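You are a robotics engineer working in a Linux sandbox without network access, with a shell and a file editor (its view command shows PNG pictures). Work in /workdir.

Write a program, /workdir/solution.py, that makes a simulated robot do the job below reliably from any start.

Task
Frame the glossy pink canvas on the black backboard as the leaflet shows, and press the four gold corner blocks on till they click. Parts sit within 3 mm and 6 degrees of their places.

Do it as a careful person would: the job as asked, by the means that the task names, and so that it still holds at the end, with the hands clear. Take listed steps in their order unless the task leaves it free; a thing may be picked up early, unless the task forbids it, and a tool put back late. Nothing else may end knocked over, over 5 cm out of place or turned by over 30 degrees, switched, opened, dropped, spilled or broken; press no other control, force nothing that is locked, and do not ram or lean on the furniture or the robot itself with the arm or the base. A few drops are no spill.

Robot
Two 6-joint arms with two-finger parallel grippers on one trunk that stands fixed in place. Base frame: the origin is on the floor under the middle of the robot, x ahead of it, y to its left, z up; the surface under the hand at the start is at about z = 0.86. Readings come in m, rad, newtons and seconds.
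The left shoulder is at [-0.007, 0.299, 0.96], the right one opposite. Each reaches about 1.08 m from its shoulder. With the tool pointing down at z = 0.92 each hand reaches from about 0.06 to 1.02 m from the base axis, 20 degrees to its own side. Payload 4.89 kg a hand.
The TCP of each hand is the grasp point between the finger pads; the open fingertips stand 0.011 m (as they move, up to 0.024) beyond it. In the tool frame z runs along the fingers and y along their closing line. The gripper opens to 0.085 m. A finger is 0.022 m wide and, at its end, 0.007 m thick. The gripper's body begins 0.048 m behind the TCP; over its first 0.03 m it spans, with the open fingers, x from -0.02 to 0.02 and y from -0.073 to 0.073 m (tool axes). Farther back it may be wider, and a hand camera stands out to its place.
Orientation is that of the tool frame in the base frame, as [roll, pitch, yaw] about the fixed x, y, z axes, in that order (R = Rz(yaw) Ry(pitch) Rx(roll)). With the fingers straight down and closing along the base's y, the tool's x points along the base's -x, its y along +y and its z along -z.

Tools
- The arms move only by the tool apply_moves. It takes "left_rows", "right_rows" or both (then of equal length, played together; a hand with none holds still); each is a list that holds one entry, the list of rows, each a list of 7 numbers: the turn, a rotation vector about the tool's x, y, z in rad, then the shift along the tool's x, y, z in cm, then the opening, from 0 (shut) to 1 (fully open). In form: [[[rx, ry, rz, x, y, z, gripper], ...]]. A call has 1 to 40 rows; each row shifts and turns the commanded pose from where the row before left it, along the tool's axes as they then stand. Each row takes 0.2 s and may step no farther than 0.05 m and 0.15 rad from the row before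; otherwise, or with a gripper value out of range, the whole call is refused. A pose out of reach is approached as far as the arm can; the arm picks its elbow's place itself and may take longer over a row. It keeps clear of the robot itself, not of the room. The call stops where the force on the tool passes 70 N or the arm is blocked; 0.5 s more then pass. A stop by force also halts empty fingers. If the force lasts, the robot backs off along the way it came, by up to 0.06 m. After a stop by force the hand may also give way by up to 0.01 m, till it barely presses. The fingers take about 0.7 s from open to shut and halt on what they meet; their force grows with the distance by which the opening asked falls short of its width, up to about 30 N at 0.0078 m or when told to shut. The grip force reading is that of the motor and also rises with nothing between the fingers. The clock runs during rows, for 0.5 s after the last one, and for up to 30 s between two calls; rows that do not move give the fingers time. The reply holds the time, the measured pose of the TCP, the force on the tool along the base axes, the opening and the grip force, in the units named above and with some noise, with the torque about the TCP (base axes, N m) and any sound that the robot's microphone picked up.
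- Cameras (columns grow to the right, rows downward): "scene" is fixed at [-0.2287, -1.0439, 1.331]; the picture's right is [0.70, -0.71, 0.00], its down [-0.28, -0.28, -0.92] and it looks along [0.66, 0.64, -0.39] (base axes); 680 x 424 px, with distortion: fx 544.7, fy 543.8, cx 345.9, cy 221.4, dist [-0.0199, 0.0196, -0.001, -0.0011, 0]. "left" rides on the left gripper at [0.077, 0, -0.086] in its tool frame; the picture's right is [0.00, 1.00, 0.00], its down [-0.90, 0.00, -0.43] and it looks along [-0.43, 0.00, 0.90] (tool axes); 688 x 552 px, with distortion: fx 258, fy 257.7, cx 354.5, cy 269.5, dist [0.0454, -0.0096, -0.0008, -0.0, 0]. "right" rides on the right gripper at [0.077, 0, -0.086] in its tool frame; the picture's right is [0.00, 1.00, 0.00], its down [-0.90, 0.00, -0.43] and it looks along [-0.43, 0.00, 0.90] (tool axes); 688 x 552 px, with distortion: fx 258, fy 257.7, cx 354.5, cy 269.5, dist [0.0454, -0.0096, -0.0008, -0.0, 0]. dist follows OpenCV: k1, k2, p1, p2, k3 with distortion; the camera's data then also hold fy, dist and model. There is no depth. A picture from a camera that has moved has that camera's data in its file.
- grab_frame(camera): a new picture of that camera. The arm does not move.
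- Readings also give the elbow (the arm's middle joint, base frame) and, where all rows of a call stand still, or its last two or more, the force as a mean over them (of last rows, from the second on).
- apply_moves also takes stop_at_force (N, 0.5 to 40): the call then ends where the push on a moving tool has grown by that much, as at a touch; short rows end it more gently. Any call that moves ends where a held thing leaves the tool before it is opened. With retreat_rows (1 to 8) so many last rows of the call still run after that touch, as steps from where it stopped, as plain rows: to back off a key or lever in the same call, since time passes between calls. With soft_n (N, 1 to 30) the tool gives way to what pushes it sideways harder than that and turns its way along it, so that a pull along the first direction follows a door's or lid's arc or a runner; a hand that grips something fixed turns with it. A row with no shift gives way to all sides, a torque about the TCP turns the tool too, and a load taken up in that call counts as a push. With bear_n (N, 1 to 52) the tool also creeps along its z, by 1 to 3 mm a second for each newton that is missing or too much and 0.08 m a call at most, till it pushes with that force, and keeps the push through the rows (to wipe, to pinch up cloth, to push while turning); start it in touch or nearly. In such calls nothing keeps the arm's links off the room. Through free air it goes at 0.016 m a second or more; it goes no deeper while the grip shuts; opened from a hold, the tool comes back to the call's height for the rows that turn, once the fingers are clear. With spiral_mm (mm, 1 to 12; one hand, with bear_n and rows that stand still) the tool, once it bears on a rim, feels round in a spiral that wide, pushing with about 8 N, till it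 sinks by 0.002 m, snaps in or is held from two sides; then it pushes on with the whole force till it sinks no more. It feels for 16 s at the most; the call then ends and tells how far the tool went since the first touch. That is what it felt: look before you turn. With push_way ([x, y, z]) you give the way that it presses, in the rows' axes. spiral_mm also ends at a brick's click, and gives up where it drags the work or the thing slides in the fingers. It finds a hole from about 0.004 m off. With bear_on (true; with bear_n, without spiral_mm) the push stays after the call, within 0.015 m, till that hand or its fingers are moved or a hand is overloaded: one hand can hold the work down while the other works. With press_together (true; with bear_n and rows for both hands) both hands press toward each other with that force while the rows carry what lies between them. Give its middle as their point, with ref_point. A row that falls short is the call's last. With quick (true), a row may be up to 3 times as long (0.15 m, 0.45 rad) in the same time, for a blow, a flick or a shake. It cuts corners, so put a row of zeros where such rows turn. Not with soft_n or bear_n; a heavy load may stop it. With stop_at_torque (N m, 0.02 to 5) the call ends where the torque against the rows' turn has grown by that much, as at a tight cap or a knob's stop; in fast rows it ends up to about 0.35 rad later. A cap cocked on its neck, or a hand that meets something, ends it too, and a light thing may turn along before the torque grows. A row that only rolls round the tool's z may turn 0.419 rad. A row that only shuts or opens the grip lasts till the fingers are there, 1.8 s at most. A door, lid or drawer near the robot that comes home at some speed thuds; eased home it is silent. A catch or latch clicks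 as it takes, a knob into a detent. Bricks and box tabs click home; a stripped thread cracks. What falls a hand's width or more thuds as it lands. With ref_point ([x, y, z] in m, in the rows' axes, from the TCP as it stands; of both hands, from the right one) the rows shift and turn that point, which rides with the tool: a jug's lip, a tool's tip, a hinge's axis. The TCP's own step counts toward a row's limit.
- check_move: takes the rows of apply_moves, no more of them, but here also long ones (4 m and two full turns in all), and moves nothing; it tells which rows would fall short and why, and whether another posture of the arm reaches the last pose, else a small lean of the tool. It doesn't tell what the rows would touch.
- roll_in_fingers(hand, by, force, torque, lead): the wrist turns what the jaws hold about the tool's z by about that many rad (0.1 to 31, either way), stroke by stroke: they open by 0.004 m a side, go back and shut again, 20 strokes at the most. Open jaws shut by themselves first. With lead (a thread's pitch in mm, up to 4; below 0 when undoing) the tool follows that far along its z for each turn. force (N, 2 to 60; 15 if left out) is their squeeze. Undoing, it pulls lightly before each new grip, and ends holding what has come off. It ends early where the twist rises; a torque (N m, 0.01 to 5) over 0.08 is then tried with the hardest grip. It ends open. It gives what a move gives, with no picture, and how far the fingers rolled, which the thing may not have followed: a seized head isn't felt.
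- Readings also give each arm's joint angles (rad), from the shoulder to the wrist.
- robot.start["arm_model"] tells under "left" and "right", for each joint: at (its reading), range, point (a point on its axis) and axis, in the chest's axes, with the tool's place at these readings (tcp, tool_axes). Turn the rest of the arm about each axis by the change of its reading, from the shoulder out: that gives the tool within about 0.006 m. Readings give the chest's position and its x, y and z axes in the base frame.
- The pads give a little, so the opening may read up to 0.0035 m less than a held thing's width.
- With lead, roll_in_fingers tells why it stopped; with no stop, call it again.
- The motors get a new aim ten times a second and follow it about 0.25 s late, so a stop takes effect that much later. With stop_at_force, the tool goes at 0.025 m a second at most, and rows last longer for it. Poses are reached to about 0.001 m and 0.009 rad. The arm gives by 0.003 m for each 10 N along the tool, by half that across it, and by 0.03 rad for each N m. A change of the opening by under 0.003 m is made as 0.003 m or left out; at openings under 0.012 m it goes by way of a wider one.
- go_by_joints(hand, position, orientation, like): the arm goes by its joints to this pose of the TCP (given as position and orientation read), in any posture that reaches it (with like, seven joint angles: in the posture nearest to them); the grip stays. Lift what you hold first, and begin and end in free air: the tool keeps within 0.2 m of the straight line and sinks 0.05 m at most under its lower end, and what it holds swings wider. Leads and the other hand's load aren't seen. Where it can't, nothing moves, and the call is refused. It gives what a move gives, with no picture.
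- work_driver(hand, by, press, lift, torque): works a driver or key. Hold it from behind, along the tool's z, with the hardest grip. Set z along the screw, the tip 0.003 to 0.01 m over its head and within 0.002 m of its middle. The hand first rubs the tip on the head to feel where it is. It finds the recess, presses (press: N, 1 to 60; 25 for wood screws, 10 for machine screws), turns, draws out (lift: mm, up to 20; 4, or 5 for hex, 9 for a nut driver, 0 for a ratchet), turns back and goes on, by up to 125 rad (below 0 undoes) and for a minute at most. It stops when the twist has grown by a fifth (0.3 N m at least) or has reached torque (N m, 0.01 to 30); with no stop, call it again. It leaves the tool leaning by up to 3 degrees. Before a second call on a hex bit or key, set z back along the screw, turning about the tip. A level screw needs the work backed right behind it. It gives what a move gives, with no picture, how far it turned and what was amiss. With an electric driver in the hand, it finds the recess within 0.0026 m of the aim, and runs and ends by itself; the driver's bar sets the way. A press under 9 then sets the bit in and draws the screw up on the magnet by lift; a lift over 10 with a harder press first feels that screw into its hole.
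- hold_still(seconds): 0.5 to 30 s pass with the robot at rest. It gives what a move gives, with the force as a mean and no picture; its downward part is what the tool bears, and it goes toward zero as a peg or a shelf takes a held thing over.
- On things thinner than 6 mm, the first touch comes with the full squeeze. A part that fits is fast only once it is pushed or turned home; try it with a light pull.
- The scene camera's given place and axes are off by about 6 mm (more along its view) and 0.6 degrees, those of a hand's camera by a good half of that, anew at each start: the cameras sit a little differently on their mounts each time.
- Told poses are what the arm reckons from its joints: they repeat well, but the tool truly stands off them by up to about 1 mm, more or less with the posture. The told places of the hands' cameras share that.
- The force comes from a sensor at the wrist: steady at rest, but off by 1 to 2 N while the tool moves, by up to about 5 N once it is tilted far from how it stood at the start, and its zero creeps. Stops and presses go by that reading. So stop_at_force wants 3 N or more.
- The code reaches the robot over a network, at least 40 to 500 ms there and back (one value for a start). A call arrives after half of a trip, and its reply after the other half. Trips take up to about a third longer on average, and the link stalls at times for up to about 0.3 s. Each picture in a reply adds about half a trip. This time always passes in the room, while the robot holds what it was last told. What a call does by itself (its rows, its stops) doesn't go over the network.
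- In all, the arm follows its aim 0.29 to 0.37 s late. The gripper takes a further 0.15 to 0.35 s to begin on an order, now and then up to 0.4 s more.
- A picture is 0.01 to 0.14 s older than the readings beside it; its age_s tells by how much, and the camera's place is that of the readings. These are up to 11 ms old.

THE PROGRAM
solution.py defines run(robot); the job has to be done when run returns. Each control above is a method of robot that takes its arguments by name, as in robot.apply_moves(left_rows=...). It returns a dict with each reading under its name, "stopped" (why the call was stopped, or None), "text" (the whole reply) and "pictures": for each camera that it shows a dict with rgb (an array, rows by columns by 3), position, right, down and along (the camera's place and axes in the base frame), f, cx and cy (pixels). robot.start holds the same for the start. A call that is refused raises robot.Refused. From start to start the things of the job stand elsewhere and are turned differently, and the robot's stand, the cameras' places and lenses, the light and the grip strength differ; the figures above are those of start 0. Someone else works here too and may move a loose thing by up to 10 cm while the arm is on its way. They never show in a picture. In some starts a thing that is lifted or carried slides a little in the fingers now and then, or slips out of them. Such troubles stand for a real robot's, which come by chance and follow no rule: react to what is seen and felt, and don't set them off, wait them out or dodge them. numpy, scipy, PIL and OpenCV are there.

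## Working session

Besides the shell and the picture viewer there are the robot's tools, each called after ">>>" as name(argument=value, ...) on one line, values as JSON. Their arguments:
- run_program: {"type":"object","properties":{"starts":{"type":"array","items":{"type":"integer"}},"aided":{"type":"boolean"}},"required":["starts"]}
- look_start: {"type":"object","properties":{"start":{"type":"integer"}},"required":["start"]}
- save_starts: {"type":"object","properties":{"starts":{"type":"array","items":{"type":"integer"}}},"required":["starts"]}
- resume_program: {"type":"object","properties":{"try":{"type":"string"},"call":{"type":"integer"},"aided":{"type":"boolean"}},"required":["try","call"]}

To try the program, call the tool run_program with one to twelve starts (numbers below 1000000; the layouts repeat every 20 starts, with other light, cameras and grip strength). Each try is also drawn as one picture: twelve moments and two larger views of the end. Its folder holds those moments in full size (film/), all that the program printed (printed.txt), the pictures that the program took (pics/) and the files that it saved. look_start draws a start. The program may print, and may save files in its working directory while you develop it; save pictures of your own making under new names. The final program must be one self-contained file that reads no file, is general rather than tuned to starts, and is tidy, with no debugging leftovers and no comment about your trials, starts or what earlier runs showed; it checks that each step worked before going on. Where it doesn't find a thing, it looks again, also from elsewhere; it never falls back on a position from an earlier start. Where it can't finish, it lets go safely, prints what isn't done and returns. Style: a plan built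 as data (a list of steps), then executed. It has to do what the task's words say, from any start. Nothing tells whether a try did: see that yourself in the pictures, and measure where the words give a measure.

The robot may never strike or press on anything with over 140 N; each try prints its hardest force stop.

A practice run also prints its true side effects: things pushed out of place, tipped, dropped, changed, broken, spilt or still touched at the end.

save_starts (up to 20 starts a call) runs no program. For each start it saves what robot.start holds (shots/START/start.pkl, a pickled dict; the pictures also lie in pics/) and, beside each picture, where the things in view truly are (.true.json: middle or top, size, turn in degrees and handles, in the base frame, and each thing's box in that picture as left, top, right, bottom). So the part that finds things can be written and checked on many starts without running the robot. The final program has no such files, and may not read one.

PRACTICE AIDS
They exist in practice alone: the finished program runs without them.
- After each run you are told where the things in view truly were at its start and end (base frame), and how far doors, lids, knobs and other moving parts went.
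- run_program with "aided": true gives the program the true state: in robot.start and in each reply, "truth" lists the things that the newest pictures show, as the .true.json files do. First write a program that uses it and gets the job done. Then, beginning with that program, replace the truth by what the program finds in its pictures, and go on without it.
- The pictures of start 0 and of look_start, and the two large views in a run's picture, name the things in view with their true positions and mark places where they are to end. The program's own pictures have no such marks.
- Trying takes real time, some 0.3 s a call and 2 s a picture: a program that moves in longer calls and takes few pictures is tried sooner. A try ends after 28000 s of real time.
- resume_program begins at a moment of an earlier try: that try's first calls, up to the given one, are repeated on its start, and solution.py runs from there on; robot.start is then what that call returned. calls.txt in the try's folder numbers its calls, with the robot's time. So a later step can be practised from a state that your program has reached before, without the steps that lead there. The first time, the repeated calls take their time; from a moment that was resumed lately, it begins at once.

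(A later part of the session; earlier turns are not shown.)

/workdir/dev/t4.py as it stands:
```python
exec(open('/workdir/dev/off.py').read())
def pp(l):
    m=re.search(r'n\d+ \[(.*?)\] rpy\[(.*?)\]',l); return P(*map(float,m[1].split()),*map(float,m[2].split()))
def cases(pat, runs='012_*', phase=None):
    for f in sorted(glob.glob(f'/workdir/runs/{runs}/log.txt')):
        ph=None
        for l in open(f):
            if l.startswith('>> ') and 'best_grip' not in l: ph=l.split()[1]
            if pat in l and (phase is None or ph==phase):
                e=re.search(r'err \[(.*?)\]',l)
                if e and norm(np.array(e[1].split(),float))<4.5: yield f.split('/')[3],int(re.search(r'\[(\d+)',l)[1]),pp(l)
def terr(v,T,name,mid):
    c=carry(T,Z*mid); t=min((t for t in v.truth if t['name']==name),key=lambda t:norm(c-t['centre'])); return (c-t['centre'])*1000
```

```bash
cd /workdir/dev; cat p4_job.py
```

```text
# ---------------------------------------------------------------- parts, holds and seats

@dataclass(frozen=True, eq=False)
class Hold:
    """A way to grip a part, in its frame: the camera's side, the way in, the fingertips' place and the width."""
    side: np.ndarray
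    way: np.ndarray
    tips: np.ndarray
    width: float
    sets: bool
    reluctance: float = 0.0

    @property
    def tool(self):
        return pose(self.tips - self.way * tip_reach(self.width), np.array([self.side, np.cross(self.way, self.side), self.way]).T)


class Rest(NamedTuple):
    """A way to rest on the table: the pose, the height at which the outline shows best, the turn that repeats it."""
    pose: np.ndarray
    level: float
    period: float

    def raised(self, *heights):
        return [Rest(shifted(self.pose, Z * height), self.level + height, self.period) for height in heights]


@dataclass(frozen=True, eq=False)
class Kind:
    """A kind of part: its look, its rests, how far from these it may lean, and its holds."""
    name: str
    shape: Shape
    tint: Callable
    count: int
    rests: list
    leaning: tuple = None
    holds: list = ()


@dataclass(eq=False)
class Part:
    kind: Kind
    pose: np.ndarray

    @property
    def pivot(self):
        """A level frame at the part's middle, with x along its length."""
        points = self.kind.shape.points
        along = self.pose[:3, np.ptp(points, axis=0).argmax()]
        return flat(*carry(self.pose, points.mean(0)), np.arctan2(along[1], along[0]))

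    def located(self, views, others, wide=True):
        """The part as the pictures show it near this pose, and the share of its edges that they bear out."""
        kind, doubt = self.kind, RESTING_DOUBT
        if kind is BLOCKS or (kind.leaning and np.abs(self.pose[2, :3]).max() < 0.9997):
            doubt = np.maximum(doubt, np.array(kind.leaning) / 5)
        frame, share, _ = locate(views, [(kind.shape, ITSELF)], self.pose, self.pivot, doubt, others, kind.leaning if wide else None)
        return Part(kind, shifted(frame, Z * max(0, TABLE - carry(frame, kind.shape.skin)[:, 2].min()))), share


@dataclass(frozen=True, eq=False)
class Seat:
    """A part's place on the board: its pose, the turns that repeat it, the height of its pegs, the free side."""
    kind: Kind
    pose: np.ndarray
    turns: int
    peg: float
    outward: np.ndarray


class Grip(NamedTuple):
    """A hand's pose for a hold on a resting part, with the room between the part and the open fingers."""
    cost: float
    hand: str
    tool: np.ndarray
    hold: Hold
    spare: float


BAR_OVERTURNED = pose(Z * BAR_HEIGHT, turn(X * np.pi))
BAR_UPRIGHT = Rest(ITSELF, BAR_HEIGHT, np.pi)
BAR_LYING = Rest(pose((0, BAR_HEIGHT / 2, BAR_WIDTH / 2), turn(X * QUARTER)), BAR_WIDTH, np.pi)
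BAR_HOLDS = [*(Hold(side, -Z, side * x + Z * (BAR_HEIGHT - 0.0105), BAR_WIDTH, True, (x / 0.015) ** 2 + 2 * (x > 0))
               for side in (X, -X) for x in (-0.005, -0.017, 0.01, -0.03, 0.03)),
             *(Hold(side, way, side * x + tips, width, False, abs(abs(x) - 0.03) * 200)
               for side in (X, -X) for x in (-0.03, 0.03, -0.05, 0.05)
               for way, tips, width in ((Y, Z * BAR_HEIGHT / 2 + Y * 0.002, BAR_HEIGHT),
                                        (-Y, Z * BAR_HEIGHT / 2 - Y * 0.002, BAR_HEIGHT), (Z, Z * 0.013, BAR_WIDTH)))]

BLOCK_LYING = Rest(pose(Z * 0.013, turn(Y * np.radians(84))) @ pose(-Z * 0.028), 0.021, 2 * np.pi)
BLOCK_UPRIGHT = Rest(ITSELF, BLOCK_HEIGHT, QUARTER)
BLOCK_ON_CAP = Rest(pose(Z * BLOCK_HEIGHT, turn(X * np.pi)), BLOCK_HEIGHT, QUARTER)
BLOCK_HOLDS = [*(Hold(side, way, Z * z + way * depth, SHAFT, False, abs(z - 0.021) * 100 + 4 * (depth < 0))
                 for side in (Z, -Z) for way in (X, Y, -X, -Y) for z in (0.011, 0.016, 0.021, 0.026, 0.031)
                 for depth in (0.002, -0.002)),
               *(Hold(side, way, Z * z, width, sets) for side in (X, Y, -X, -Y)
                 for way, z, width, sets in ((-Z, SHAFT_LENGTH, CAP, True), (Z, 0.012, SHAFT, False)))]

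CANVASES = Kind("canvas", CANVAS, pink, 1, Rest(ITSELF, CANVAS_HEIGHT, QUARTER).raised(STAND_HEIGHT, 0, 0.015),
                (0.015, 0.015, 0.012, 0.3, 0.3, 0.15))
BARS = Kind("bar", BAR, brown, 4, BAR_UPRIGHT.raised(0, 0.02, 0.041) + BAR_LYING.raised(0, 0.02, 0.041, 0.055),
            (0.015, 0.01, 0.014, 0.8, 0.3, 0.08), BAR_HOLDS)
BLOCKS = Kind("corner block", BLOCK, gold, 4, BLOCK_LYING.raised(0, 0.02, 0.041, 0.055) + BLOCK_UPRIGHT.raised(0, 0.02, 0.041)
              + BLOCK_ON_CAP.raised(0, 0.041), (0.008, 0.008, 0.01, 0.8, 0.4, 0.4), BLOCK_HOLDS)
HOLDERS = Kind("holder", HOLDER, pale, 1, [Rest(ITSELF, 0.008, np.pi)])
STANDS = Kind("painting block", STAND, pale, 1, [Rest(ITSELF, STAND_HEIGHT, QUARTER)])

RISER = Seat(CANVASES, pose(Z * LEDGE), 4, RISER_TOP - LEDGE, np.zeros(3))
SIDES = {name: Seat(BARS, flat(PIN_RING * x, PIN_RING * y, BOARD_TOP, x * QUARTER), 2, DOWEL_TOP - BOARD_TOP, np.array([x, y, 0]))
         for name, x, y in (("left", 0, 1), ("far", 1, 0), ("near", -1, 0), ("right", 0, -1))}
CORNERS = {name: Seat(BLOCKS, flat(PIN_RING * x, PIN_RING * y, BOARD_TOP, 0), 4, PIN_TOP - BOARD_TOP, np.array([x, y, 0]))
           for name, x, y in (("near right", -1, -1), ("far right", 1, -1), ("far left", 1, 1), ("near left", -1, 1))}

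CRUISE, TAKING_SPARE, EMPTY, GIVE = TABLE + 0.072, 0.016, 0.012, 0.0003
RESTING_DOUBT = (0.004, 0.004, 0.0007, 0.005, 0.005, 0.04)
IN_HAND_DOUBT, IN_HAND_SLIDE = (0.003, 0.0015, 0.002, 0.008, 0.03, 0.008), (0.03, 0, 0.01, 0, 0.5, 0)
BOARD_DOUBT, BOARD_SLIDE = (0.005, 0.005, 0.002, 0.008, 0.008, 0.03), (0.03, 0.03, 0, 0, 0, 0.12)
SEEN, BOARD_SEEN = 0.45, 0.65


def squared_to(frame, yaw=0.0):
    """The frame of a square thing, turned by quarter turns as near to that yaw as it gets."""
    return frame @ flat(0, 0, 0, wrapped(yaw_of(frame) - yaw, QUARTER) - (yaw_of(frame) - yaw))


def levelled(frame):
    return flat(*frame[:3, 3], yaw_of(frame))


def within(miss, distance, angle):
    """Whether a pose is off by less than that sideways and turned by less than that."""
    return norm(miss[:2, 3]) < distance and norm(rotvec(miss)) < angle


def nearest_views(views, frame, count):
    seeing = [view for view in views if view.in_sight(frame[None, :3, 3])[0]] or views
    return sorted(seeing, key=lambda view: gap(view.camera(), frame))[:count]


def intrusion(points, things):
    """How much the points touch or enter the things; 0 with room all round."""
    total = 0.0
    for shape, frame in things:
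        local = carry(inverse(frame), points)
        close = ((local > shape.boxes[:, 0].min(0) - 0.004) & (local < shape.boxes[:, 1].max(0) + 0.004)).all(1)
        total += (ramp(shape.distance(local[close]), 0.004, -0.001) ** 2).sum()
    return total


@lru_cache(maxsize=None)
def sweep(width, spare):
    """Points that a hand passes as it comes in with that much to spare and closes to the width."""
    wide, closed = hand_points(width + spare), hand_points(width)
    return np.concatenate([wide, wide[::3] - Z * 0.04, closed[closed[:, 2] > 0]])


def grips(part):
    """The tool's poses that grip a resting part from above, each with its hold and a reluctance to use it."""
    for hold in part.kind.holds:
        square = part.pose[:3, :3] @ hold.tool[:3, :3]
        slants = [(0, 0)] if hold.width == CAP else itertools.product((0, -0.2, 0.2, -0.4, 0.4), (0, -0.15, 0.15, -0.3, 0.3))
        for tilt, lean in slants if square[2, 2] < -0.6 else ():
            axes = square @ turn(-Y * tilt) @ turn(X * lean)
            tips = carry(part.pose, hold.tips) - square[:, 2] * 0.011 * abs(tilt) * hold.sets
            over_cap = tilt * hold.side[2] > 0
            slant = (tilt / 0.2) ** 2 * (1 + over_cap) + (lean / 0.12) ** 2 * (1 + hold.sets) + 10 * (1 + axes[2, 2])
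            reluctance = hold.reluctance + slant + (swing_and_heading(axes)[1] / 2) ** 2 + 10 * (not hold.sets)
            yield pose(tips - axes[:, 2] * tip_reach(hold.width), axes), hold, reluctance


def cradle(canvas, squeeze, depth, opening=0.045, tilt=0.22):
    """Both tools' poses with the fingers' edges at two sides of the canvas, that far past its lower edges."""
    edge = pose((0.011, 0, max(depth, 0) - tip_reach(opening)))
    return {hand: canvas @ pose((0, side * (CANVAS_SIDE - squeeze) / 2, max(-depth, 0)), pointing(-side * QUARTER, tilt)) @ edge
            for hand, side in SIDE.items()}


# ---------------------------------------------------------------- the job

SURVEY = [{"left": pose((x, y, z), pointing(0, -0.08)), "right": pose((x, y - 0.6, z), pointing(0, -0.08))}
          for x, z, ys in ((0.47, 1.25, (0.09, 0.3, 0.51)), (0.61, 1.23, (0.51, 0.3, 0.09)), (0.75, 1.18, (0.09, 0.3, 0.51)))
          for y in ys]
SURVEY_SHIFTS = ((0, 0, 0), (-0.06, 0.05, 0), (-0.03, -0.06, 0))
PARKED = {hand: pose((0.36, side * 0.42, 1.18), pointing(0)) for hand, side in SIDE.items()}


class Job:
    def __init__(self, robot):
        self.arms = Arms(robot)
        self.board, self.clutter, self.calibrated = None, None, False
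        self.filled, self.unsure, self.presses, self.clicked = [], None, [], set()
        self.loose, self.held, self.misgrips = [], {}, []
        self.survey_shifts = itertools.cycle(SURVEY_SHIFTS)

    # ------------------------------------------------------------ knowing the table

    def assembly(self):
        """The board and the parts on it, with their poses in its frame."""
        return [(BOARD, ITSELF)] + [(seat.kind.shape, seat.pose) for seat in self.filled]

    def lying_about(self, apart=None):
        carried = [part for part, _ in self.held.values()]
        return [(part.kind.shape, part.pose) for part in self.loose if part is not apart and part not in carried]

    def things(self, apart=None):
        """Shapes and poses of all that is known to stand on the table."""
        return [(shape, self.board @ place) for shape, place in self.assembly()] + self.lying_about(apart)

    def near(self, frame, apart=None):
        return [(shape, place) for shape, place in self.things(apart)
                if shape.distance(carry(inverse(place), frame[None, :3, 3])) < 0.12]

    def of_kind(self, kind):
        return [part for part in self.loose if part.kind is kind]

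    def survey(self):
        """Looks the table over, from other places each time, and finds the board, the loose parts and the clutter."""
        views, shift = [], next(self.survey_shifts)
        for station in SURVEY:
            self.arms.move_both({hand: shifted(tool, shift) for hand, tool in station.items()})
            views += [self.arms.look(hand) for hand in HANDS]
        self.arms.move_both(PARKED)
        if not self.calibrated:
            for hand in HANDS:
                learn_table_tone([view for view in views if view.hand == hand])
        self.loose = []
        self.find_board(views)
        close_views = [] if self.calibrated else self.calibrate()
        if self.unsure:
            views += self.look_at_board()
            self.review(self.unsure, views[2 * len(SURVEY):])
        for kind in (CANVASES, BARS, BLOCKS, HOLDERS):
            self.find(kind, views)
        if self.of_kind(CANVASES):
            self.loose.append(Part(STANDS, at_height(levelled(self.of_kind(CANVASES)[0].pose), TABLE)))
        else:
            self.find(STANDS, views)
        self.clutter = Clutter(views + close_views, self.things())

    def find_board(self, views):
        spots = [] if self.filled else spot(views, BOARD, black, ITSELF, BOARD_TOP, QUARTER, 3)
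        if self.filled or self.unsure:
            spots += spot(views, CANVAS, pink, RISER.pose, LEDGE + CANVAS_HEIGHT, QUARTER, 3)
        starts = [squared_to(at_height(frame, TABLE), 0 if self.board is None else yaw_of(self.board)) for frame, _ in spots]
        match = max((fit(nearest_views(views, frame, 5), self.assembly(), frame, RESTING_DOUBT) for frame in starts),
                    key=lambda match: match.share)
        if self.calibrated and match.share < SEEN:
            raise Setback("the backboard is not to be seen")
        self.board = at_height(levelled(match.pose), TABLE)

    def calibrate(self):
        """Learns from the bare board how each camera sits on its hand and how the two arms disagree."""
        arms, boards, all_views = self.arms, {}, []
        for hand, side in SIDE.items():
            views, above = [], pose((*self.board[:2, 3], 1.16), pointing(0))
            arms.move(hand, above)
            for heading, tilt, distance in ((side * 1.5, -0.15, 0.21), (0, 0.3, 0.24), (-side * 1.5, -0.15, 0.21)):
                arms.move(hand, eye_on(self.board[:3, 3] + Z * 0.02, distance, heading, tilt))
                views.append(arms.look(hand))
            arms.move(hand, above, PARKED[hand])
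            arms.mount[hand][:] = 0
            boards[hand], share, _ = fit(views, self.assembly(), self.board, (0.005, 0.005, 0.003, 0.002, 0.002, 0.03),
                                         reaches=(14, 10, 7, 5, 3, 2, 2), mount=arms.mount[hand])
            if share < 0.75:
                arms.mount[hand][:] = 0
                raise Setback("the backboard is not where it was")
            all_views += views
        if gap(*boards.values()) > 0.006:
            raise Setback("the backboard has moved")
        middle = np.append(np.mean([board[:2, 3] for board in boards.values()], 0), TABLE)
        for hand in HANDS:
            arms.bias[hand][:] = middle - boards[hand][:3, 3]
        self.board, self.calibrated = flat(*middle, np.mean([yaw_of(board) for board in boards.values()])), True
        return all_views

    def has_room(self, part):
        """Whether a part could be there, as far as the known things go."""
        skin = carry(part.pose, part.kind.shape.skin)
        overlap = max(np.mean(shape.distance(carry(inverse(place), skin)) < -0.003) for shape, place in self.things())
        return overlap < 0.1 and all(gap(part.pivot, other.pivot) > 0.017 for other in self.of_kind(part.kind))

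    def find(self, kind, views):
        """Adds the loose parts of a kind: first those that rest plainly, then, if some are missing, leaning ones."""
        wanted, found = kind.count - sum(seat.kind is kind for seat in self.filled), []
        spots = lru_cache(lambda number: spot(views, kind.shape, kind.tint, *kind.rests[number], 2 * kind.count + 2))

        def accept(least):
            for merit, part in sorted(found, key=lambda item: -item[0]):
                if merit > least and len(self.of_kind(kind)) < wanted and self.has_room(part):
                    if kind is BARS and holes_on_top(views, part.pose, self.near(part.pose)):
                        part.pose = part.pose @ BAR_OVERTURNED
                    self.loose.append(part)

        for wide, number in itertools.product((False, True), range(len(kind.rests))):
            if len(self.of_kind(kind)) == wanted:
                return
            for frame, score in spots(number):
                part, others = Part(kind, frame), self.near(frame)
< truncated lines 301-515 >
... view, frame

    def meeting(self, giver):
        """Where to hold a part out, and the hold by which the other hand takes it, at right angles to the giver."""
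        part, in_tool = self.held[giver]
        giving, taker = inverse(in_tool), OTHER[giver]
        giving_hand = [(gripper_shape(self.arms.opening(giver)), giving), (CAMERA_CASE, giving)]
        choices = []
        for hold in (hold for hold in part.kind.holds if abs(hold.way @ giving[:3, 2]) < 0.7):
            down, across = unit(giving[:3, 2] + hold.way), unit(giving[:3, 2] - hold.way) * SIDE[giver]
            axes = np.array([np.cross(across, down), -across, -down])
            clash = intrusion(carry(hold.tool, sweep(hold.width, TAKING_SPARE)), giving_hand)
            choices.append((hold.reluctance + clash + 2 * (axes @ hold.side)[0] + 1000 * hold.way[2], hold, axes))
        _, hold, axes = min(choices, key=lambda choice: choice[0])
        tools = {giver: giving, taker: hold.tool @ pose(-Z * 0.1)}
        points = np.concatenate([carry(tool, hand_points(0.05)[::3]) for tool in (*tools.values(), hold.tool)])

        def cost(shown):
            place, spin = carry(shown, hold.tips), norm(rotvec(shown[:3, :3] @ axes.T))
            over_board = max(0, 0.2 - norm((place - self.board[:3, 3])[:2]))
            return (30 * place[2] + 30 * over_board + 5 * gap(shown, self.arms.pose(giver)) + 3 * spin
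                    + sum(strain(hand, shown @ tool) for hand, tool in tools.items())
                    + self.crowding(carry(shown, points), self.near(shown)))

        places = itertools.product((0.42, 0.48, 0.54), np.arange(-0.24, 0.3, 0.06), TABLE + np.array([0.11, 0.14, 0.18]), (0, -0.7, 0.7))
        return min((flat(*place) @ pose(-axes @ hold.tips, axes) for place in places), key=cost), hold

    def hand_over(self, giver):
        """Passes the part to the other hand, a quarter turn nearer to upright; gives that hand and its hold."""
        arms, taker = self.arms, OTHER[giver]
        (part, in_tool), (shown, hold) = self.held[giver], self.meeting(giver)
        self.travel(giver, shown @ inverse(in_tool))
        frame = self.regard(giver)[1]
        arms.grip[taker] = hold.width + TAKING_SPARE
        self.travel(taker, frame @ hold.tool @ pose(-Z * 0.1))
        arms.move(taker, frame @ hold.tool @ pose(-Z * 0.035), step=0.02)
        view = arms.look(taker)
        frame, share, _ = locate([view], [(part.kind.shape, ITSELF)], self.regard(giver, view)[1],
                                 view.tool @ pose(Z * 0.055), (0.003, 0.003, 0.002, 0.015, 0.015, 0.015))
        if share < SEEN or arms.feel(taker, frame @ hold.tool) > 0.004:
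            raise Setback(f"the {taker} hand does not get at the {part.kind.name}")
        self.close_on(taker, part, hold, frame)
        del self.held[giver]
        arms.set_grip(giver, arms.opening(giver) + 0.022)
        arms.back_off(giver, 0.07)
        self.park(giver)
        return taker, hold

    # ------------------------------------------------------------ setting in

    def set_part(self, seat):
        """Fetches a bar or a block and lets it down on the pegs of its seat."""
        if seat in self.filled:
            return
        arms, part = self.arms, self.next_part(seat)
        hand, hold = self.pick(part, seat)
        while not hold.sets:
            hand, hold = self.hand_over(hand)
        arms.snapped, self.unsure = False, seat
        self.insert(hand, seat)
        if arms.snapped:
            self.clicked.add(seat)
        self.let_go(hand, 0.011)
        arms.back_off(hand, 0.04)
        if not self.review(seat, [arms.look(hand)]):
            self.unsure = seat
            raise Setback(f"the {part.kind.name} does not sit in its place")

    def handiest_turn(self, hand, seat):
        """The seat's pose, turned to suit the wrist and the room, and so that the camera sees it from outside."""
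        def cost(place):
            tool = self.board @ place @ inverse(self.held[hand][1])
            inside = tool[:3, 0] @ self.board[:3, :3] @ seat.outward < -0.5
            return (abs(swing_and_heading(tool)[1]) + 2 * inside + strain(hand, shifted(tool, Z * 0.07))
                    + self.crowding(carry(tool, hand_points(0.04)), []))

        return min((seat.pose @ flat(0, 0, 0, k * 2 * np.pi / seat.turns) for k in range(seat.turns)), key=cost)

    def aim(self, hand, place):
        """Looks at the held part and the board; gives the part's pose in its place's frame and the tool's goal."""
        view, frame = self.regard(hand)
        goal = levelled(self.sight_board([view], [(self.held[hand][0].kind.shape, frame)]) @ place)
        return inverse(goal) @ frame, goal @ inverse(self.held[hand][1])

    def insert(self, hand, seat):
        """Comes down just outside the seat, moves in over the pegs by sight, and sinks the part onto them."""
        arms, place, name = self.arms, self.handiest_turn(hand, seat), seat.kind.name
        high, low = Z * (BLOCK_HEIGHT + 0.012), Z * (seat.peg + 0.006)
        aside = self.board[:3, :3] @ seat.outward * 0.005
        self.travel(hand, shifted(self.board @ place @ inverse(self.held[hand][1]), high + aside))
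        for spiral in (2, 3, 5):
            goal = self.aim(hand, place)[1]
            arms.move(hand, shifted(goal, high + aside), step=0.02)
            if arms.feel(hand, shifted(goal, low + aside)) > 0.004:
                raise Setback(f"something is in the {name}'s way")
            for _ in range(4):
                miss, goal = self.aim(hand, place)
                if not within(miss, 0.012, 0.09) or within(miss, 0.0012, 0.015):
                    break
                arms.feel(hand, shifted(goal, low))
            if within(miss, 0.004, 0.09) and self.sink(hand, seat, place, goal, spiral):
                return
            arms.back_off(hand, 0.002 + max(arms.force(hand)[2], 0) * GIVE)
            if arms.feel(hand, at_height(arms.pose(hand), goal[2, 3] + low[2]), 6) > 0.006:
                return
            arms.move(hand, shifted(arms.pose(hand), aside), shifted(arms.pose(hand), high - low + aside), step=0.01)
        raise Setback(f"the {name} does not go on")

    def sink(self, hand, seat, place, goal, spiral):
        """Lowers the part onto its pegs: by touch, then with a push, then feeling round; tells whether it is on."""
        arms, deep = self.arms, seat.peg - 0.007
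        arms.feel(hand, shifted(goal, -Z * 0.003))
        for search in ({}, {"spiral_mm": spiral}):
            if arms.pose(hand)[2, 3] - goal[2, 3] > deep and arms.opening(hand) > EMPTY:
                arms.bear(hand, 11, **search)
        if arms.snapped:
            return True
        miss = self.aim(hand, place)[0]
        return within(miss, 0.005, 0.1) and miss[2, 3] < deep + 0.002

    def let_go(self, hand, spare):
        self.loose.remove(self.held.pop(hand)[0])
        self.arms.set_grip(hand, self.arms.opening(hand) + spare)

    def press(self, seat):
        """Presses a corner block down with the shut fingers till it clicks."""
        if seat in self.clicked or self.presses.count(seat) == 2:
            return
        arms = self.arms
        hand = min(HANDS, key=lambda hand: gap(arms.pose(hand), self.board @ seat.pose))
        self.park(OTHER[hand])
        heading, arms.grip[hand] = swing_and_heading(arms.pose(hand))[1], 0

        def over_block(height):
            return pose(carry(self.board @ seat.pose, Z * (BLOCK_HEIGHT + height + tip_reach(0))), pointing(heading))

        self.travel(hand, over_block(0.03))
        arms.set_grip(hand, 0)
        self.sight_board([arms.look(hand)])
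        arms.snapped = False
        if arms.feel(hand, over_block(-0.003), 4) > 0.016:
            raise Setback("the corner block stands too high")
        for force in (24, 34, 45):
            if not arms.snapped:
                arms.bear(hand, force)
        self.presses.append(seat)
        if arms.snapped:
            self.clicked.add(seat)
        arms.back_off(hand, 0.06)
        if seat not in self.clicked:
            raise Setback("the corner block does not click")

    def inspect(self):
        """Looks the finished frame over."""
        views = self.look_at_board()
        amiss = [seat.kind.name for seat in self.filled if not self.sits(seat, views)]
        if amiss:
            raise Setback(f"a {amiss[0]} does not seem to sit in its place")

    # ------------------------------------------------------------ clearing the hands

    def put_down(self, hand):
        """Sets the held part down on free table, well away from the board, and lets go."""
        arms, (part, in_tool) = self.arms, self.held[hand]
        axis = max(np.concatenate([in_tool[:3, :3].T, -in_tool[:3, :3].T]), key=lambda axis: axis[2])
        upright = pose(axes=turn(np.cross(axis, Z)))
        skin = carry(upright @ in_tool, part.kind.shape.skin)
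        room = np.concatenate([carry(upright, hand_points(0.06)), skin * (1.3, 2, 1) - Z * 0.006])
        tools = [pose((x, SIDE[hand] * y, TABLE + skin[:, 2].max()), pointing(heading))
                 for x in self.board[0, 3] + np.arange(0, 0.3, 0.04) for y in np.arange(-0.2, 0.45, 0.04) for heading in (0, 1.5)]
        tools.sort(key=lambda tool: self.crowding(carry(tool, room), self.things()) + 3 * gap(tool, arms.pose(hand))
                   + 60 * max(0, 0.26 - gap(tool, self.board)) + strain(hand, shifted(tool, Z * 0.1) @ upright))
        for tool in tools[:21:10]:
            self.travel(hand, shifted(tool, Z * (CRUISE - TABLE)) @ upright)
            if arms.feel(hand, shifted(tool, -Z * 0.004) @ upright, 4) < 0.012:
                break
        self.let_go(hand, 0.016)

    def free_hands(self):
        """Lets go of everything safely and takes both hands away."""
        arms = self.arms
        for hand in sorted(HANDS, key=lambda hand: hand in self.held):
            if hand in self.held and arms.opening(hand) > EMPTY:
                self.put_down(hand)
            self.held.pop(hand, None)
            if gap(arms.pose(hand), PARKED[hand]) > 0.02:
                if arms.pose(hand)[2, 3] < 1.1:
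                    arms.back_off(hand, 0.05)
                if self.clutter:
                    self.park(hand)
                else:
                    arms.move(hand, at_height(arms.pose(hand), 1.18), PARKED[hand])


class CanvasGrip:
    """The canvas clamped lightly between the finger edges of both hands."""
    PUSH, STIFFNESS, HEIGHT = 5.0, 900.0, TABLE + 0.06

    def __init__(self, arms, frame, depth):
        self.arms, self.frame, self.home, self.depth, self.squeeze = arms, frame, frame, depth, -0.008
        self.idle = 0.0
        arms.play({hand: [arms.pose(hand)] for hand in HANDS}, rest=3)
        self.idle = self.push()

    def push(self):
        return (self.arms.force("left") - self.arms.force("right")) @ self.frame[:3, 1] / 2 - self.idle

    def shift(self, frames, **options):
        tools = [cradle(frame, self.squeeze, self.depth) for frame in frames]
        paths = {hand: [self.arms.pose(hand)] + [tool[hand] for tool in tools] for hand in HANDS}
        self.frame = frames[-1]
        return self.arms.play(paths, **options)

    def clamp(self):
        """Closes in till the push is right."""
        for _ in range(8):
            if abs(self.push() - self.PUSH) < 1:
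                return
            if self.squeeze > 0.014:
                break
            self.squeeze += np.clip((self.PUSH - self.push()) / self.STIFFNESS, -0.002, 0.005)
            self.shift([self.frame], rest=3)
        raise Setback("the canvas is not between the hands")

    def go(self, *goals, feeling=False):
        """Carries the canvas slowly through the goals, minding the push on the way."""
        for goal in goals:
            start, change = self.frame, inverse(self.frame) @ goal
            count = int(max(gap(start, goal) / 0.004, norm(rotvec(change)) / 0.02)) + 1
            frames = [start @ pose(change[:3, 3] * t, turn(rotvec(change) * t)) for t in np.arange(1, count + 1) / count]
            if feeling:
                self.shift(frames, stop_at_force=5)
                return
            for first in range(0, count, 15):
                self.shift(frames[first:first + 15], rest=3)
                self.clamp()

    def sight(self, views):
        """The canvas's pose; it gives a little between the hands."""
        shapes = [Shape([slab(CANVAS_SIDE, CANVAS_SIDE - give, 0, CANVAS_HEIGHT)]) for give in np.arange(0, 0.011, 0.002)]
        match = max((fit(views, [(shape, ITSELF)], self.frame, (0.003, 0.003, 0.002, 0.02, 0.02, 0.02)) for shape in shapes),
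                    key=lambda match: match.share)
        if match.share < SEEN:
            raise Setback("the canvas has slipped")
        return match.pose

    def put_back(self):
        if self.push() > 2:
            self.go(at_height(self.frame, self.HEIGHT), at_height(self.home, self.HEIGHT))
            self.go(self.home, feeling=True)

    def release(self):
        for shift in (lambda side: self.frame[:3, 1] * side * (0.006 + max(self.squeeze, 0) / 2), lambda side: Z * 0.07):
            self.arms.move_both({hand: shifted(self.arms.pose(hand), shift(side)) for hand, side in SIDE.items()}, step=0.01)


# ---------------------------------------------------------------- the plan

class Step(NamedTuple):
    """A step of the plan; one whose work is done already does nothing."""
    words: str
    action: Callable
    arguments: tuple = ()


PLAN = [Step("clear the hands", Job.free_hands),
        Step("find the parts", Job.survey),
        Step("lay the canvas on the riser", Job.lay_canvas),
        *(Step(f"set the {name} bar", Job.set_part, (seat,)) for name, seat in SIDES.items()),
        *(Step(f"{verb} the {name} block", action, (seat,))
          for name, seat in CORNERS.items() for verb, action in (("set", Job.set_part), ("press", Job.press))),
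        Step("check the frame", Job.inspect),
        Step("take the hands away", Job.free_hands)]
TRIES_PER_STEP = 6


def execute(job, plan):
    """Runs the steps in order; gives the one that met with a setback, if any."""
    for step in plan:
        try:
            step.action(job, *step.arguments)
        except Setback as setback:
            print(f"Setback while trying to {step.words}: {setback}.")
            return step
    return None


def run(robot):
    job, failures = Job(robot), []
    while (step := execute(job, PLAN)) and failures.count(step) < TRIES_PER_STEP - 1:
        failures.append(step)
    if step:
        execute(job, PLAN[-1:])
        print("Not done:", "; ".join(later.words for later in PLAN[PLAN.index(step):-1]))
    elif len(job.clicked) < len(CORNERS):
        print("Not done: no click was heard at", ", ".join(name for name, seat in CORNERS.items() if seat not in job.clicked))
    else:
        print("The canvas is framed and the four corner blocks have clicked.")
```

```bash
cd /workdir/dev; sed -n 298,520p p4_job.py
```

```text
                return
            for frame, score in spots(number):
                part, others = Part(kind, frame), self.near(frame)
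                if score > 0.3 and self.has_room(part):
                    nearest = nearest_views(views, part.pivot, 5)
                    part, share = part.located(nearest, others, wide)
                    found.append((share * coverage(nearest, kind.shape, kind.tint, part.pose, others), part))
            accept(0.55)
        accept(0.3)

    def sight_board(self, views, hiding=()):
        """The board's pose as these pictures have it."""
        parts = [(shape, place) for shape, place in self.assembly() if shape is not CANVAS]
        others = [*hiding, *self.lying_about(), *([(CANVAS, self.board @ RISER.pose)] if self.filled else [])]
        match = fit(views, parts, self.board, BOARD_DOUBT, others, reaches=(12, 8, 6, 4, 3, 2, 2))
        if match.share < 0.8:
            match = locate(views, parts, match.pose, match.pose, BOARD_DOUBT, others, BOARD_SLIDE)
        if match.share < BOARD_SEEN:
            raise Setback("the backboard is not where it was")
        self.board = at_height(levelled(match.pose), TABLE)
        return match.pose

    def look_at_board(self):
        """Close pictures of the board from three sides."""
        views = []
        for hand, headings in (("left", (-1.2,)), ("right", (0, 1.2))):
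            self.park(OTHER[hand])
            for heading in headings:
                self.travel(hand, eye_on(self.board[:3, 3] + Z * 0.04, 0.24, heading, 0.25))
                views.append(self.arms.look(hand))
        return views

    def sits(self, seat, views):
        """Whether the pictures show a part in that seat."""
        shape, place = seat.kind.shape, self.board @ seat.pose
        others = [thing for thing in self.near(place) if thing[0] is not shape or gap(thing[1], place) > 0.02]
        match = locate(views, [(shape, ITSELF)], place, Part(seat.kind, place).pivot,
                       (0.002, 0.002, 0.003, 0.015, 0.015, 0.02), others)
        miss = inverse(self.sight_board(views, [(shape, match.pose)]) @ seat.pose) @ match.pose
        return match.share > SEEN and within(miss, 0.003, 0.08) and miss[2, 3] < 0.005

    def review(self, seat, views):
        """Counts a seat as filled if its part has clicked or the pictures show it there."""
        if seat in self.clicked or self.sits(seat, views):
            self.filled.append(seat)
        self.unsure = None
        return seat in self.filled

    # ------------------------------------------------------------ moving among things

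    def crowding(self, points, things):
        """How much the points crowd the table, the clutter and the given things; 0 with room all round."""
        margin = np.interp(points[:, 2], (TABLE + 0.04, TABLE + 0.12), (0.008, 0.03))
        total = (np.clip(1 - self.clutter.distance(points) / margin, 0, 1) ** 2).sum()
        return total + (ramp(points[:, 2], TABLE + 0.003, TABLE - 0.002) ** 2).sum() + intrusion(points, things)

    def bulk(self, hand):
        """Points on a hand and on what it holds, in the tool's frame."""
        points = hand_points(round(max(self.arms.opening(hand), self.arms.grip[hand]), 3))
        if hand in self.held:
            part, in_tool = self.held[hand]
            points = np.concatenate([points, carry(in_tool, part.kind.shape.skin)])
        return points[::3]

    def travel(self, hand, goal):
        """Goes up, over and down to the goal, on a route that is clear of everything and within the arm's reach."""
        arms, here, points = self.arms, self.arms.pose(hand), self.bulk(hand)
        things = self.things() + [(gripper_shape(0.06), arms.pose(OTHER[hand]))]
        lowest, routes = min(here[2, 3], goal[2, 3]), []
        if norm(here[:2, 3] - goal[:2, 3]) > 0.04:
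            lowest = max(lowest, CRUISE - min((points @ end[2, :3]).min() for end in (here, goal)))
        usual = max(lowest, here[2, 3], goal[2, 3])
        heights = [*np.arange(usual, lowest - 0.001, -0.04), *np.arange(usual + 0.02, 1.21, 0.02)]
        points = np.concatenate([points, points[points[:, 2] > 0] + Z * 0.008])
        for height in sorted(heights, key=lambda height: abs(height - usual)):
            detour = 20 * abs(height - usual)
            up, over = (at_height(end, max(height, end[2, 3])) for end in (here, goal))
            for delay, turning in enumerate(([], [pose(over[:3, 3], up[:3, :3])], [pose(up[:3, 3], over[:3, :3])])):
                if all(cost > detour + 0.1 * delay for cost, _ in routes):
                    goals = [up, *turning, over, goal]
                    frames = arms.path(hand, goals, 0.015)[1:-1]
                    crowding = sum(self.crowding(carry(frame, points), things) for frame in frames)
                    routes.append((crowding + max(strain(hand, frame) for frame in frames) + detour + 0.1 * delay, goals))
        arms.move(hand, *min(routes, key=lambda route: route[0])[1], step=0.025 if hand in self.held else 0.04)
        if gap(arms.pose(hand), goal) > 0.02:
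            raise Setback(f"the {hand} hand does not reach its place")

    def park(self, hand):
        if gap(self.arms.pose(hand), PARKED[hand]) > 0.02:
            self.travel(hand, PARKED[hand])

    # ------------------------------------------------------------ the canvas

    def lay_canvas(self):
        """Carries the canvas between both hands and lets it down on the riser."""
        if RISER in self.filled:
            return
        arms, part = self.arms, self.next_part(RISER)
        part.pose = squared_to(part.pose, yaw_of(self.board))
        things, points = self.things(part), hand_points(0.045)
        depth = min((0.005, 0.001, -0.004, -0.009), key=lambda depth: -200 * depth + sum(
            self.crowding(carry(tool, points), things) for tool in cradle(part.pose, -0.008, depth).values()))
        for hand, tool in cradle(part.pose, -0.02, depth).items():
            arms.grip[hand] = 0.045
            self.travel(hand, shifted(tool, Z * 0.07))
        views = [arms.look(hand) for hand in HANDS]
        self.sight(part, views)
        self.sight_board(views)
        arms.move_both(cradle(shifted(part.pose, Z * 0.035), -0.008, depth))
        if arms.move_both(cradle(part.pose, -0.008, depth), step=0.003, stop_at_force=5):
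            raise Setback("something is in the way beside the canvas")
        grip = CanvasGrip(arms, part.pose, depth)
        self.loose.remove(part)
        self.unsure = RISER
        try:
            grip.clamp()
            seat = self.board @ RISER.pose
            grip.go(at_height(part.pose, grip.HEIGHT), at_height(seat, grip.HEIGHT))
            for height in (0.016, 0.015, 0.015):
                views = [arms.look(hand) for hand in HANDS]
                canvas = grip.sight(views)
                goal = shifted(levelled(self.sight_board(views, [(CANVAS, canvas)]) @ RISER.pose), Z * height)
                if gap(goal, canvas) < 0.0015:
                    break
                grip.go(goal @ inverse(levelled(canvas)) @ grip.frame)
            grip.go(shifted(grip.frame, -Z * 0.013), feeling=True)
        except Setback:
            grip.put_back()
            raise
        finally:
            grip.release()
        if not self.review(RISER, [arms.look(hand) for hand in HANDS]):
            raise Setback("the canvas does not sit on the riser")

    # ------------------------------------------------------------ picking up

    def next_part(self, seat):
        """Of the loose parts that suit the seat, one that has fallen on the board, else the easiest to take."""
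        parts = self.of_kind(seat.kind)
        if not parts:
            raise Setback(f"no {seat.kind.name} is to be seen")
        on_board = [part for part in parts if np.abs(carry(inverse(self.board), part.pivot[:3, 3])).max() < 0.125]
        return min(on_board or parts, key=lambda part: self.best_grip(part, seat).cost if seat.kind.holds else 0)

    def best_grip(self, part, seat, hands=HANDS):
        """The grip that crowds the neighbours least, strains no arm and has not failed before."""
        things, choices, best = self.near(part.pose, part), [], None
        over_seat = pose(carry(self.board @ seat.pose, Z * 0.13), DOWN)
        for (tool, hold, reluctance), hand in itertools.product(grips(part), hands):
            reluctance += 5 * gap(tool, PARKED[hand]) + strain(hand if hold.sets else OTHER[hand], over_seat)
            reluctance += 8 * sum(gap(tool, other) < 0.012 and norm(rotvec(inverse(tool) @ other)) < 0.25 for other in self.misgrips)
            choices += [Grip(reluctance + tightness, hand, tool, hold, spare)
                        for spare, tightness in ((0.016, 0), (0.011, 1), (0.007, 3))]
        if not choices:
            raise Setback(f"the {part.kind.name} lies where it can't be gripped")
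        for grip in sorted(choices, key=lambda grip: grip.cost):
            if best and grip.cost > best.cost:
                break
            cost = grip.cost + strain(grip.hand, grip.tool) + strain(grip.hand, grip.tool @ pose(-Z * 0.09))
            if not best or cost < best.cost:
                cost += self.crowding(carry(grip.tool, sweep(grip.hold.width, grip.spare)), things)
                best = grip._replace(cost=cost) if not best or cost < best.cost else best
        return best

    def sight(self, part, views):
        """Takes a resting part's pose from close pictures."""
        seen, share = part.located(views, self.near(part.pose, part))
        if share < SEEN:
            raise Setback(f"the {part.kind.name} is not where it was")
        part.pose = seen.pose

    def pick(self, part, seat):
        """Takes a part off the table, looking twice on the way in; gives the hand and its hold."""
        arms, grip, views = self.arms, self.best_grip(part, seat), []
        hand = grip.hand
        self.park(OTHER[hand])
        for distance in (0.09, 0.04):
            grip, before = self.best_grip(part, seat, [hand]), part.pose
            arms.grip[hand] = grip.hold.width + grip.spare
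            self.travel(hand, grip.tool @ pose(-Z * distance))
            views.append(arms.look(hand))
            self.sight(part, views)
        tool = shifted(grip.tool, carry(part.pose, grip.hold.tips) - carry(before, grip.hold.tips))
        self.misgrips.append(tool)
        arms.move(hand, tool @ pose(-Z * 0.03))
        if arms.feel(hand, tool) > 0.006:
            raise Setback(f"something is in the way at the {part.kind.name}")
        if arms.reading["stopped"]:
            arms.back_off(hand, 0.001)
        self.close_on(hand, part, grip.hold, part.pose)
        self.misgrips.pop()
        arms.back_off(hand, 0.04)
        self.regard(hand)
        return hand, grip.hold

    def close_on(self, hand, part, hold, frame):
        """Shuts the fingers, which square the part between them, and notes how it then sits there."""
        width = self.arms.set_grip(hand, 0)
        if abs(width - hold.width) > 0.003:
            self.arms.set_grip(hand, max(width, hold.width) + 0.01)
            raise Setback(f"the fingers did not close on the {part.kind.name}")
        in_tool = inverse(self.arms.pose(hand)) @ frame
        side = in_tool[:3, :3] @ hold.side
        axes = turn(Y * np.arctan2(-side[2], side[0])) @ hold.tool[:3, :3].T
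        self.held[hand] = part, pose(carry(in_tool, hold.tips) * (1, 0, 1) - axes @ hold.tips, axes)

    def regard(self, hand, *more_views):
        """Sees how the part sits in the fingers; gives the picture and the part's pose."""
        part, in_tool = self.held[hand]
        view = self.arms.look(hand)
        if self.arms.opening(hand) < EMPTY:
            raise Setback(f"the {part.kind.name} has slipped out")
        frame, share, _ = locate([view, *more_views], [(part.kind.shape, ITSELF)], view.tool @ in_tool,
                                 view.tool @ pose(Z * 0.018), IN_HAND_DOUBT, self.near(view.tool), IN_HAND_SLIDE)
        if share < SEEN:
            raise Setback(f"the {part.kind.name} does not sit in the fingers as it should")
        self.held[hand] = part, inverse(view.tool) @ frame
        return view, frame

    def meeting(self, giver):
        """Where to hold a part out, and the hold by which the other hand takes it, at right angles to the giver."""
        part, in_tool = self.held[giver]
        giving, taker = inverse(in_tool), OTHER[giver]
```

```bash
cd /workdir/dev; cat p2b_find.py; cat /tmp/a.py; cat t6.py; cat t5.py
```

```text
# ---------------------------------------------------------------- finding things

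WORKTOP = np.array([[0.2, -0.66], [0.92, 0.66]])
CELL = 0.002


def gold(tones):
    glare = ramp(tones[..., 0], 0, 0.08) * ramp(tones[..., 1], 0.05, 0.12) * ramp(tones[..., 2], 0.8, 0.6)
    return np.maximum(ramp(tones[..., 2], -0.05, -0.4), glare)


def brown(tones):
    return ramp(tones[..., 1], -0.02, -0.08) * ramp(tones[..., 2], 0.6, 0.4)


def pink(tones):
    return ramp(tones[..., 2], 0.15, 0.4) * ramp(tones[..., 0], -0.9, -0.6)


def black(tones):
    return ramp(tones[..., 0], -0.4, -0.8)


def pale(tones):
    return ramp(tones[..., 2], 0.1, 0.3) * ramp(tones[..., 2], 0.7, 0.55) * ramp(tones[..., 0], -0.6, -0.3)


def grid(area, step, *heights):
    axes = [np.arange(low, high, step) for low, high in np.transpose(area)]
    return np.stack(np.meshgrid(*axes, *heights, indexing="ij"), -1).astype(np.float32)


def learn_table_tone(views):
    """Takes the commonest colour on the worktop as the table's, for the camera of these views."""
    points = grid(((0.45, -0.5), (0.75, 0.5)), 0.012, [TABLE]).reshape(-1, 3)
    tones = np.concatenate([view.tones(points)[view.in_sight(points)] for view in views])
    alike = norm((tones[:, None, 1:] - tones[::len(tones) // 100, 1:]) / (0.03, 0.1)) < 1
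    views[0].table_tone += np.median(tones[alike[:, alike.sum(0).argmax()]], 0)


def plan_view(views, area, height, tint):
    """The pictures laid over each other on a level plane: the edges by their direction, and the tint."""
    points = grid(area, CELL, [height])[:, :, 0]
    total, weights = 0, 0.05
    for view in views:
        pixels, sight = view.project(points), view.camera()[:3, 3] - points
        weight = view.sample(pixels, view.unblocked) * view.inside(pixels) * (sight[..., 2] / norm(sight)) ** 3
        tones = view.sample(pixels, view.tones())
        slope = np.gradient(tones, axis=0) + 1j * np.gradient(tones, axis=1)
        slope *= (1, 1.5, 0.6)
        edge = (slope ** 2).sum(-1) / ((abs(slope) ** 2).sum(-1) + 0.05 ** 2)
        total, weights = total + weight[..., None] * np.dstack([edge.real, edge.imag, tint(tones)]), weights + weight
    return (total / weights[..., None]).astype(np.float32)


def stencil(shape, rest, level, yaw):
    """What a plan view shows of the shape's section just under that level."""
    half = round(norm(carry(rest, shape.points)[:, :2]).max() / CELL) + 6
    points = grid(np.outer((-half, half + 0.5), (CELL, CELL)), CELL, [level - 0.004])[:, :, 0]
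    local = carry(inverse(flat(0, 0, 0, yaw) @ rest), points.reshape(-1, 3))
    inside = (shape.distance(local) < 0).reshape(points.shape[:2]).astype(np.float32)
    soft = cv2.GaussianBlur(inside, (0, 0), 0.8)
    edge = (np.gradient(soft, axis=0) + 1j * np.gradient(soft, axis=1)) ** 2
    rim = cv2.dilate(inside, np.ones((9, 9))) - inside
    edge /= abs(edge).sum()
    return np.dstack([edge.real, edge.imag, inside / inside.sum() - 0.7 * rim / rim.sum()]).astype(np.float32)


def spot(views, shape, tint, rest, level, period, count, area=WORKTOP):
    """The likeliest poses of a shape that rests on the table as given, with their scores."""
    plan = plan_view(views, area, TABLE + level, tint)
    yaws = np.arange(0, period - 1e-6, period / round(period * np.abs(shape.boxes).max() / 0.005))
    scores = []
    for yaw in yaws:
        kernel = stencil(shape, rest, level, yaw)
        border = [len(kernel) // 2] * 4
        scores.append(cv2.matchTemplate(cv2.copyMakeBorder(plan, *border, cv2.BORDER_CONSTANT), kernel, cv2.TM_CCORR))
    best, which = np.max(scores, 0), np.argmax(scores, 0)
    peaks = np.argwhere(best == ndimage.maximum_filter(best, 15))
    peaks = sorted(map(tuple, peaks), key=lambda peak: -best[peak])[:count]
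    return [(flat(*(area[0] + np.array(peak) * CELL), TABLE, yaws[which[peak]]) @ rest, best[peak]) for peak in peaks]


def coverage(views, shape, tint, frame, others):
    """How much of a shape's picture has the tint."""
    middle = shape.skin.mean(0)
    points = carry(frame, middle + (shape.skin - middle) * 0.75)
    values = np.concatenate([tint(view.tones(points))[view.in_sight(points, others)] for view in views])
    return values.sum() / max(len(values), len(points))


def holes_on_top(views, frame, others):
    """Whether the pictures show a bar's dowel holes on the face that this pose takes for its top."""
    evidence = 0.0
    for view, side, (z, sign) in itertools.product(views, (1, -1), ((0, -1), (BAR_HEIGHT, 1))):
        points = carry(frame, np.array([side * DOWEL_PLACE, 0, z]) + np.outer((-0.012, -0.002, 0, 0.002, 0.012), X))
        sight = view.camera()[:3, 3] - points[2]
        facing = sign * unit(sight) @ frame[:3, 2]
        if facing > 0.3 and view.in_sight(points, others).all():
            light = view.tones(points)[:, 0]
            evidence += sign * facing / norm(sight) ** 2 * (np.clip(light[::4].min() - light[1:4].min(), 0, 0.3) - 0.1)
    return evidence > 0


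class Clutter:
    """Whatever stands tall on the table: the space through which the pictures show neither table nor parts."""
    STEP, FOOT = 0.006, TABLE + 0.045

    def __init__(self, views, known):
        voxels = grid(WORKTOP, self.STEP, np.arange(self.FOOT, TABLE + 0.3, self.STEP))
        points = voxels.reshape(len(voxels), -1, 3)
        floor = plan_view(views, WORKTOP, TABLE, lambda tones: (abs(tones) < (0.35, 0.1, 0.25)).all(-1))[..., 2]
        front = WORKTOP[0, 0] + CELL * np.argmax(floor.mean(1) > 0.25) + 0.03
        seen = filled = 0
        for view in views:
            eye, pixels = view.camera()[:3, 3], view.project(points)
            landing = eye[0] + (points[..., 0] - eye[0]) * (eye[2] - TABLE) / np.maximum(eye[2] - points[..., 2], 1e-3)
            sees = (view.sample(pixels, view.unblocked) > 0.99) & view.inside(pixels) & (landing > front)
            seen, filled = seen + sees, filled + sees * view.sample(pixels, self.foreign(view, known))
        labels = ndimage.label(((filled >= 0.8 * seen) & (seen >= 2)).reshape(voxels.shape[:3]))[0]
        self.standing = np.isin(labels, labels[..., 0]) & (labels > 0)
        self.room = ndimage.distance_transform_edt(~self.standing) * self.STEP

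    @staticmethod
    def foreign(view, known):
        tones = view.tones()
        tabletop = (abs(tones) < (0.8, 0.16, 0.42)).all(-1)
        around = ndimage.median_filter((tones * tabletop[..., None])[::10, ::10], (11, 11, 1))
        against = tones - cv2.resize(around, tones.shape[1::-1])
        mask = (tones[..., 0] < -0.8) | (abs(against[..., 1]) > 0.07) | (against[..., 2] > 0.13)
        mask = cv2.morphologyEx(mask.astype(np.uint8), cv2.MORPH_OPEN, np.ones((2, 2)))
        for shape, frame in known:
            for box in shape.boxes + [[-0.004], [0.004]]:
                corners = carry(frame, np.array(list(itertools.product(*box.T))))
                cv2.fillConvexPoly(mask, cv2.convexHull(view.project(corners).astype(np.int32)), 0)
        return cv2.dilate(mask, np.ones((7, 7))).astype(np.float32)

    def distance(self, points):
        cells = (points - (*WORKTOP[0], self.FOOT)) / self.STEP
        within = np.clip(cells, 0, np.array(self.room.shape) - 1)
        return np.hypot(ndimage.map_coordinates(self.room, within.T, order=1), norm(cells - within) * self.STEP)
exec(open('/workdir/dev/t6.py').read())
for run in ('014_start11','014_start2','014_start3','014_start4','014_start6','014_start8','012_start1','012_start5','012_start7','012_start9'):
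    d=pickle.load(open(sorted(glob.glob(rundir(run)+'/survey*.pkl'))[0],'rb'))
    j,vs,T=offline_survey(run,range(1,19),25,d['board'])
    if any(p.pose[2,2]<.9 for p in j.of_kind(BARS)): print('FLIPPED')
exec(open('/workdir/dev/t4.py').read())
NAME={'canvas':'glossy pink canvas','bar':'frame bar','corner block':'corner block','holder':'corner block holder','painting block':'painting block'}
def centre(p): return carry(p.pose,Z*{'canvas':.009,'bar':.023,'corner block':.0285,'holder':.01,'painting block':.015}[p.kind.name])
_cov,_loc,_spot=coverage,Part.located,spot
REC=[]
def coverage(*a):
    c=_cov(*a); REC[-1].append(c); return c
def spot(*a):
    r=_spot(*a); SC.update({id(f):s for f,s in r}); return r
SC={}
def located(self,views,others,wide=True):
    r=_loc(self,views,others,wide); REC.append([r[0],wide,SC.get(id(self.pose),0),r[1]]); return r
Part.located=located
def tdist(p,T): return min([norm(centre(p)-t['centre']) for t in T if t['name']==NAME[p.kind.name]]+[1])*1000
def offline_survey(run,ns,last,board,filled=(),show=True,kinds=None):
    vs=loadrun(run,ns,last); T=truth_of(vs); j=Job(FakeRobot(vs[-1].reading)); j.board=board; j.filled=list(filled); out=[]
    for kind in kinds or (CANVASES,BARS,BLOCKS,HOLDERS):
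        REC.clear(); t=time.time(); j.find(kind,vs); t=time.time()-t
        acc=[r for r in REC if r[0] in j.loose]; bad=[r for r in REC if tdist(r[0],T)>12]
        f=lambda r:'%s%.2f/%.2f/%.2f(%.0f)'%('W'*r[1],r[2],r[3],r[4],tdist(r[0],T))
        if show: print(run,kind.name[:6],'%.0fs'%t,*map(f,acc),'| false',*map(f,sorted(bad,key=lambda r:-r[3]*r[4])[:2]))
    return j,vs,T
EXTRA=['hooks2.py']
exec(open('/workdir/dev/off.py').read())
def job_from(run,k=0):
    f=sorted(glob.glob(rundir(run)+'/survey*.pkl'))[k]; d=pickle.load(open(f,'rb')); n=int(f[-7:-4])
    v=load(run,n+1); j=Job(FakeRobot(v.reading)); j.board=d['board']; K={k.name:k for k in (CANVASES,BARS,BLOCKS,HOLDERS,STANDS)}
    j.loose=[Part(K[a],b) for a,b in d['loose']]; c=Clutter.__new__(Clutter)
    c.standing=np.unpackbits(d['standing'])[:np.prod(d['shape'])].reshape(d['shape']).astype(bool); c.room=ndimage.distance_transform_edt(~c.standing)*c.STEP; j.clutter=c
    return j
```

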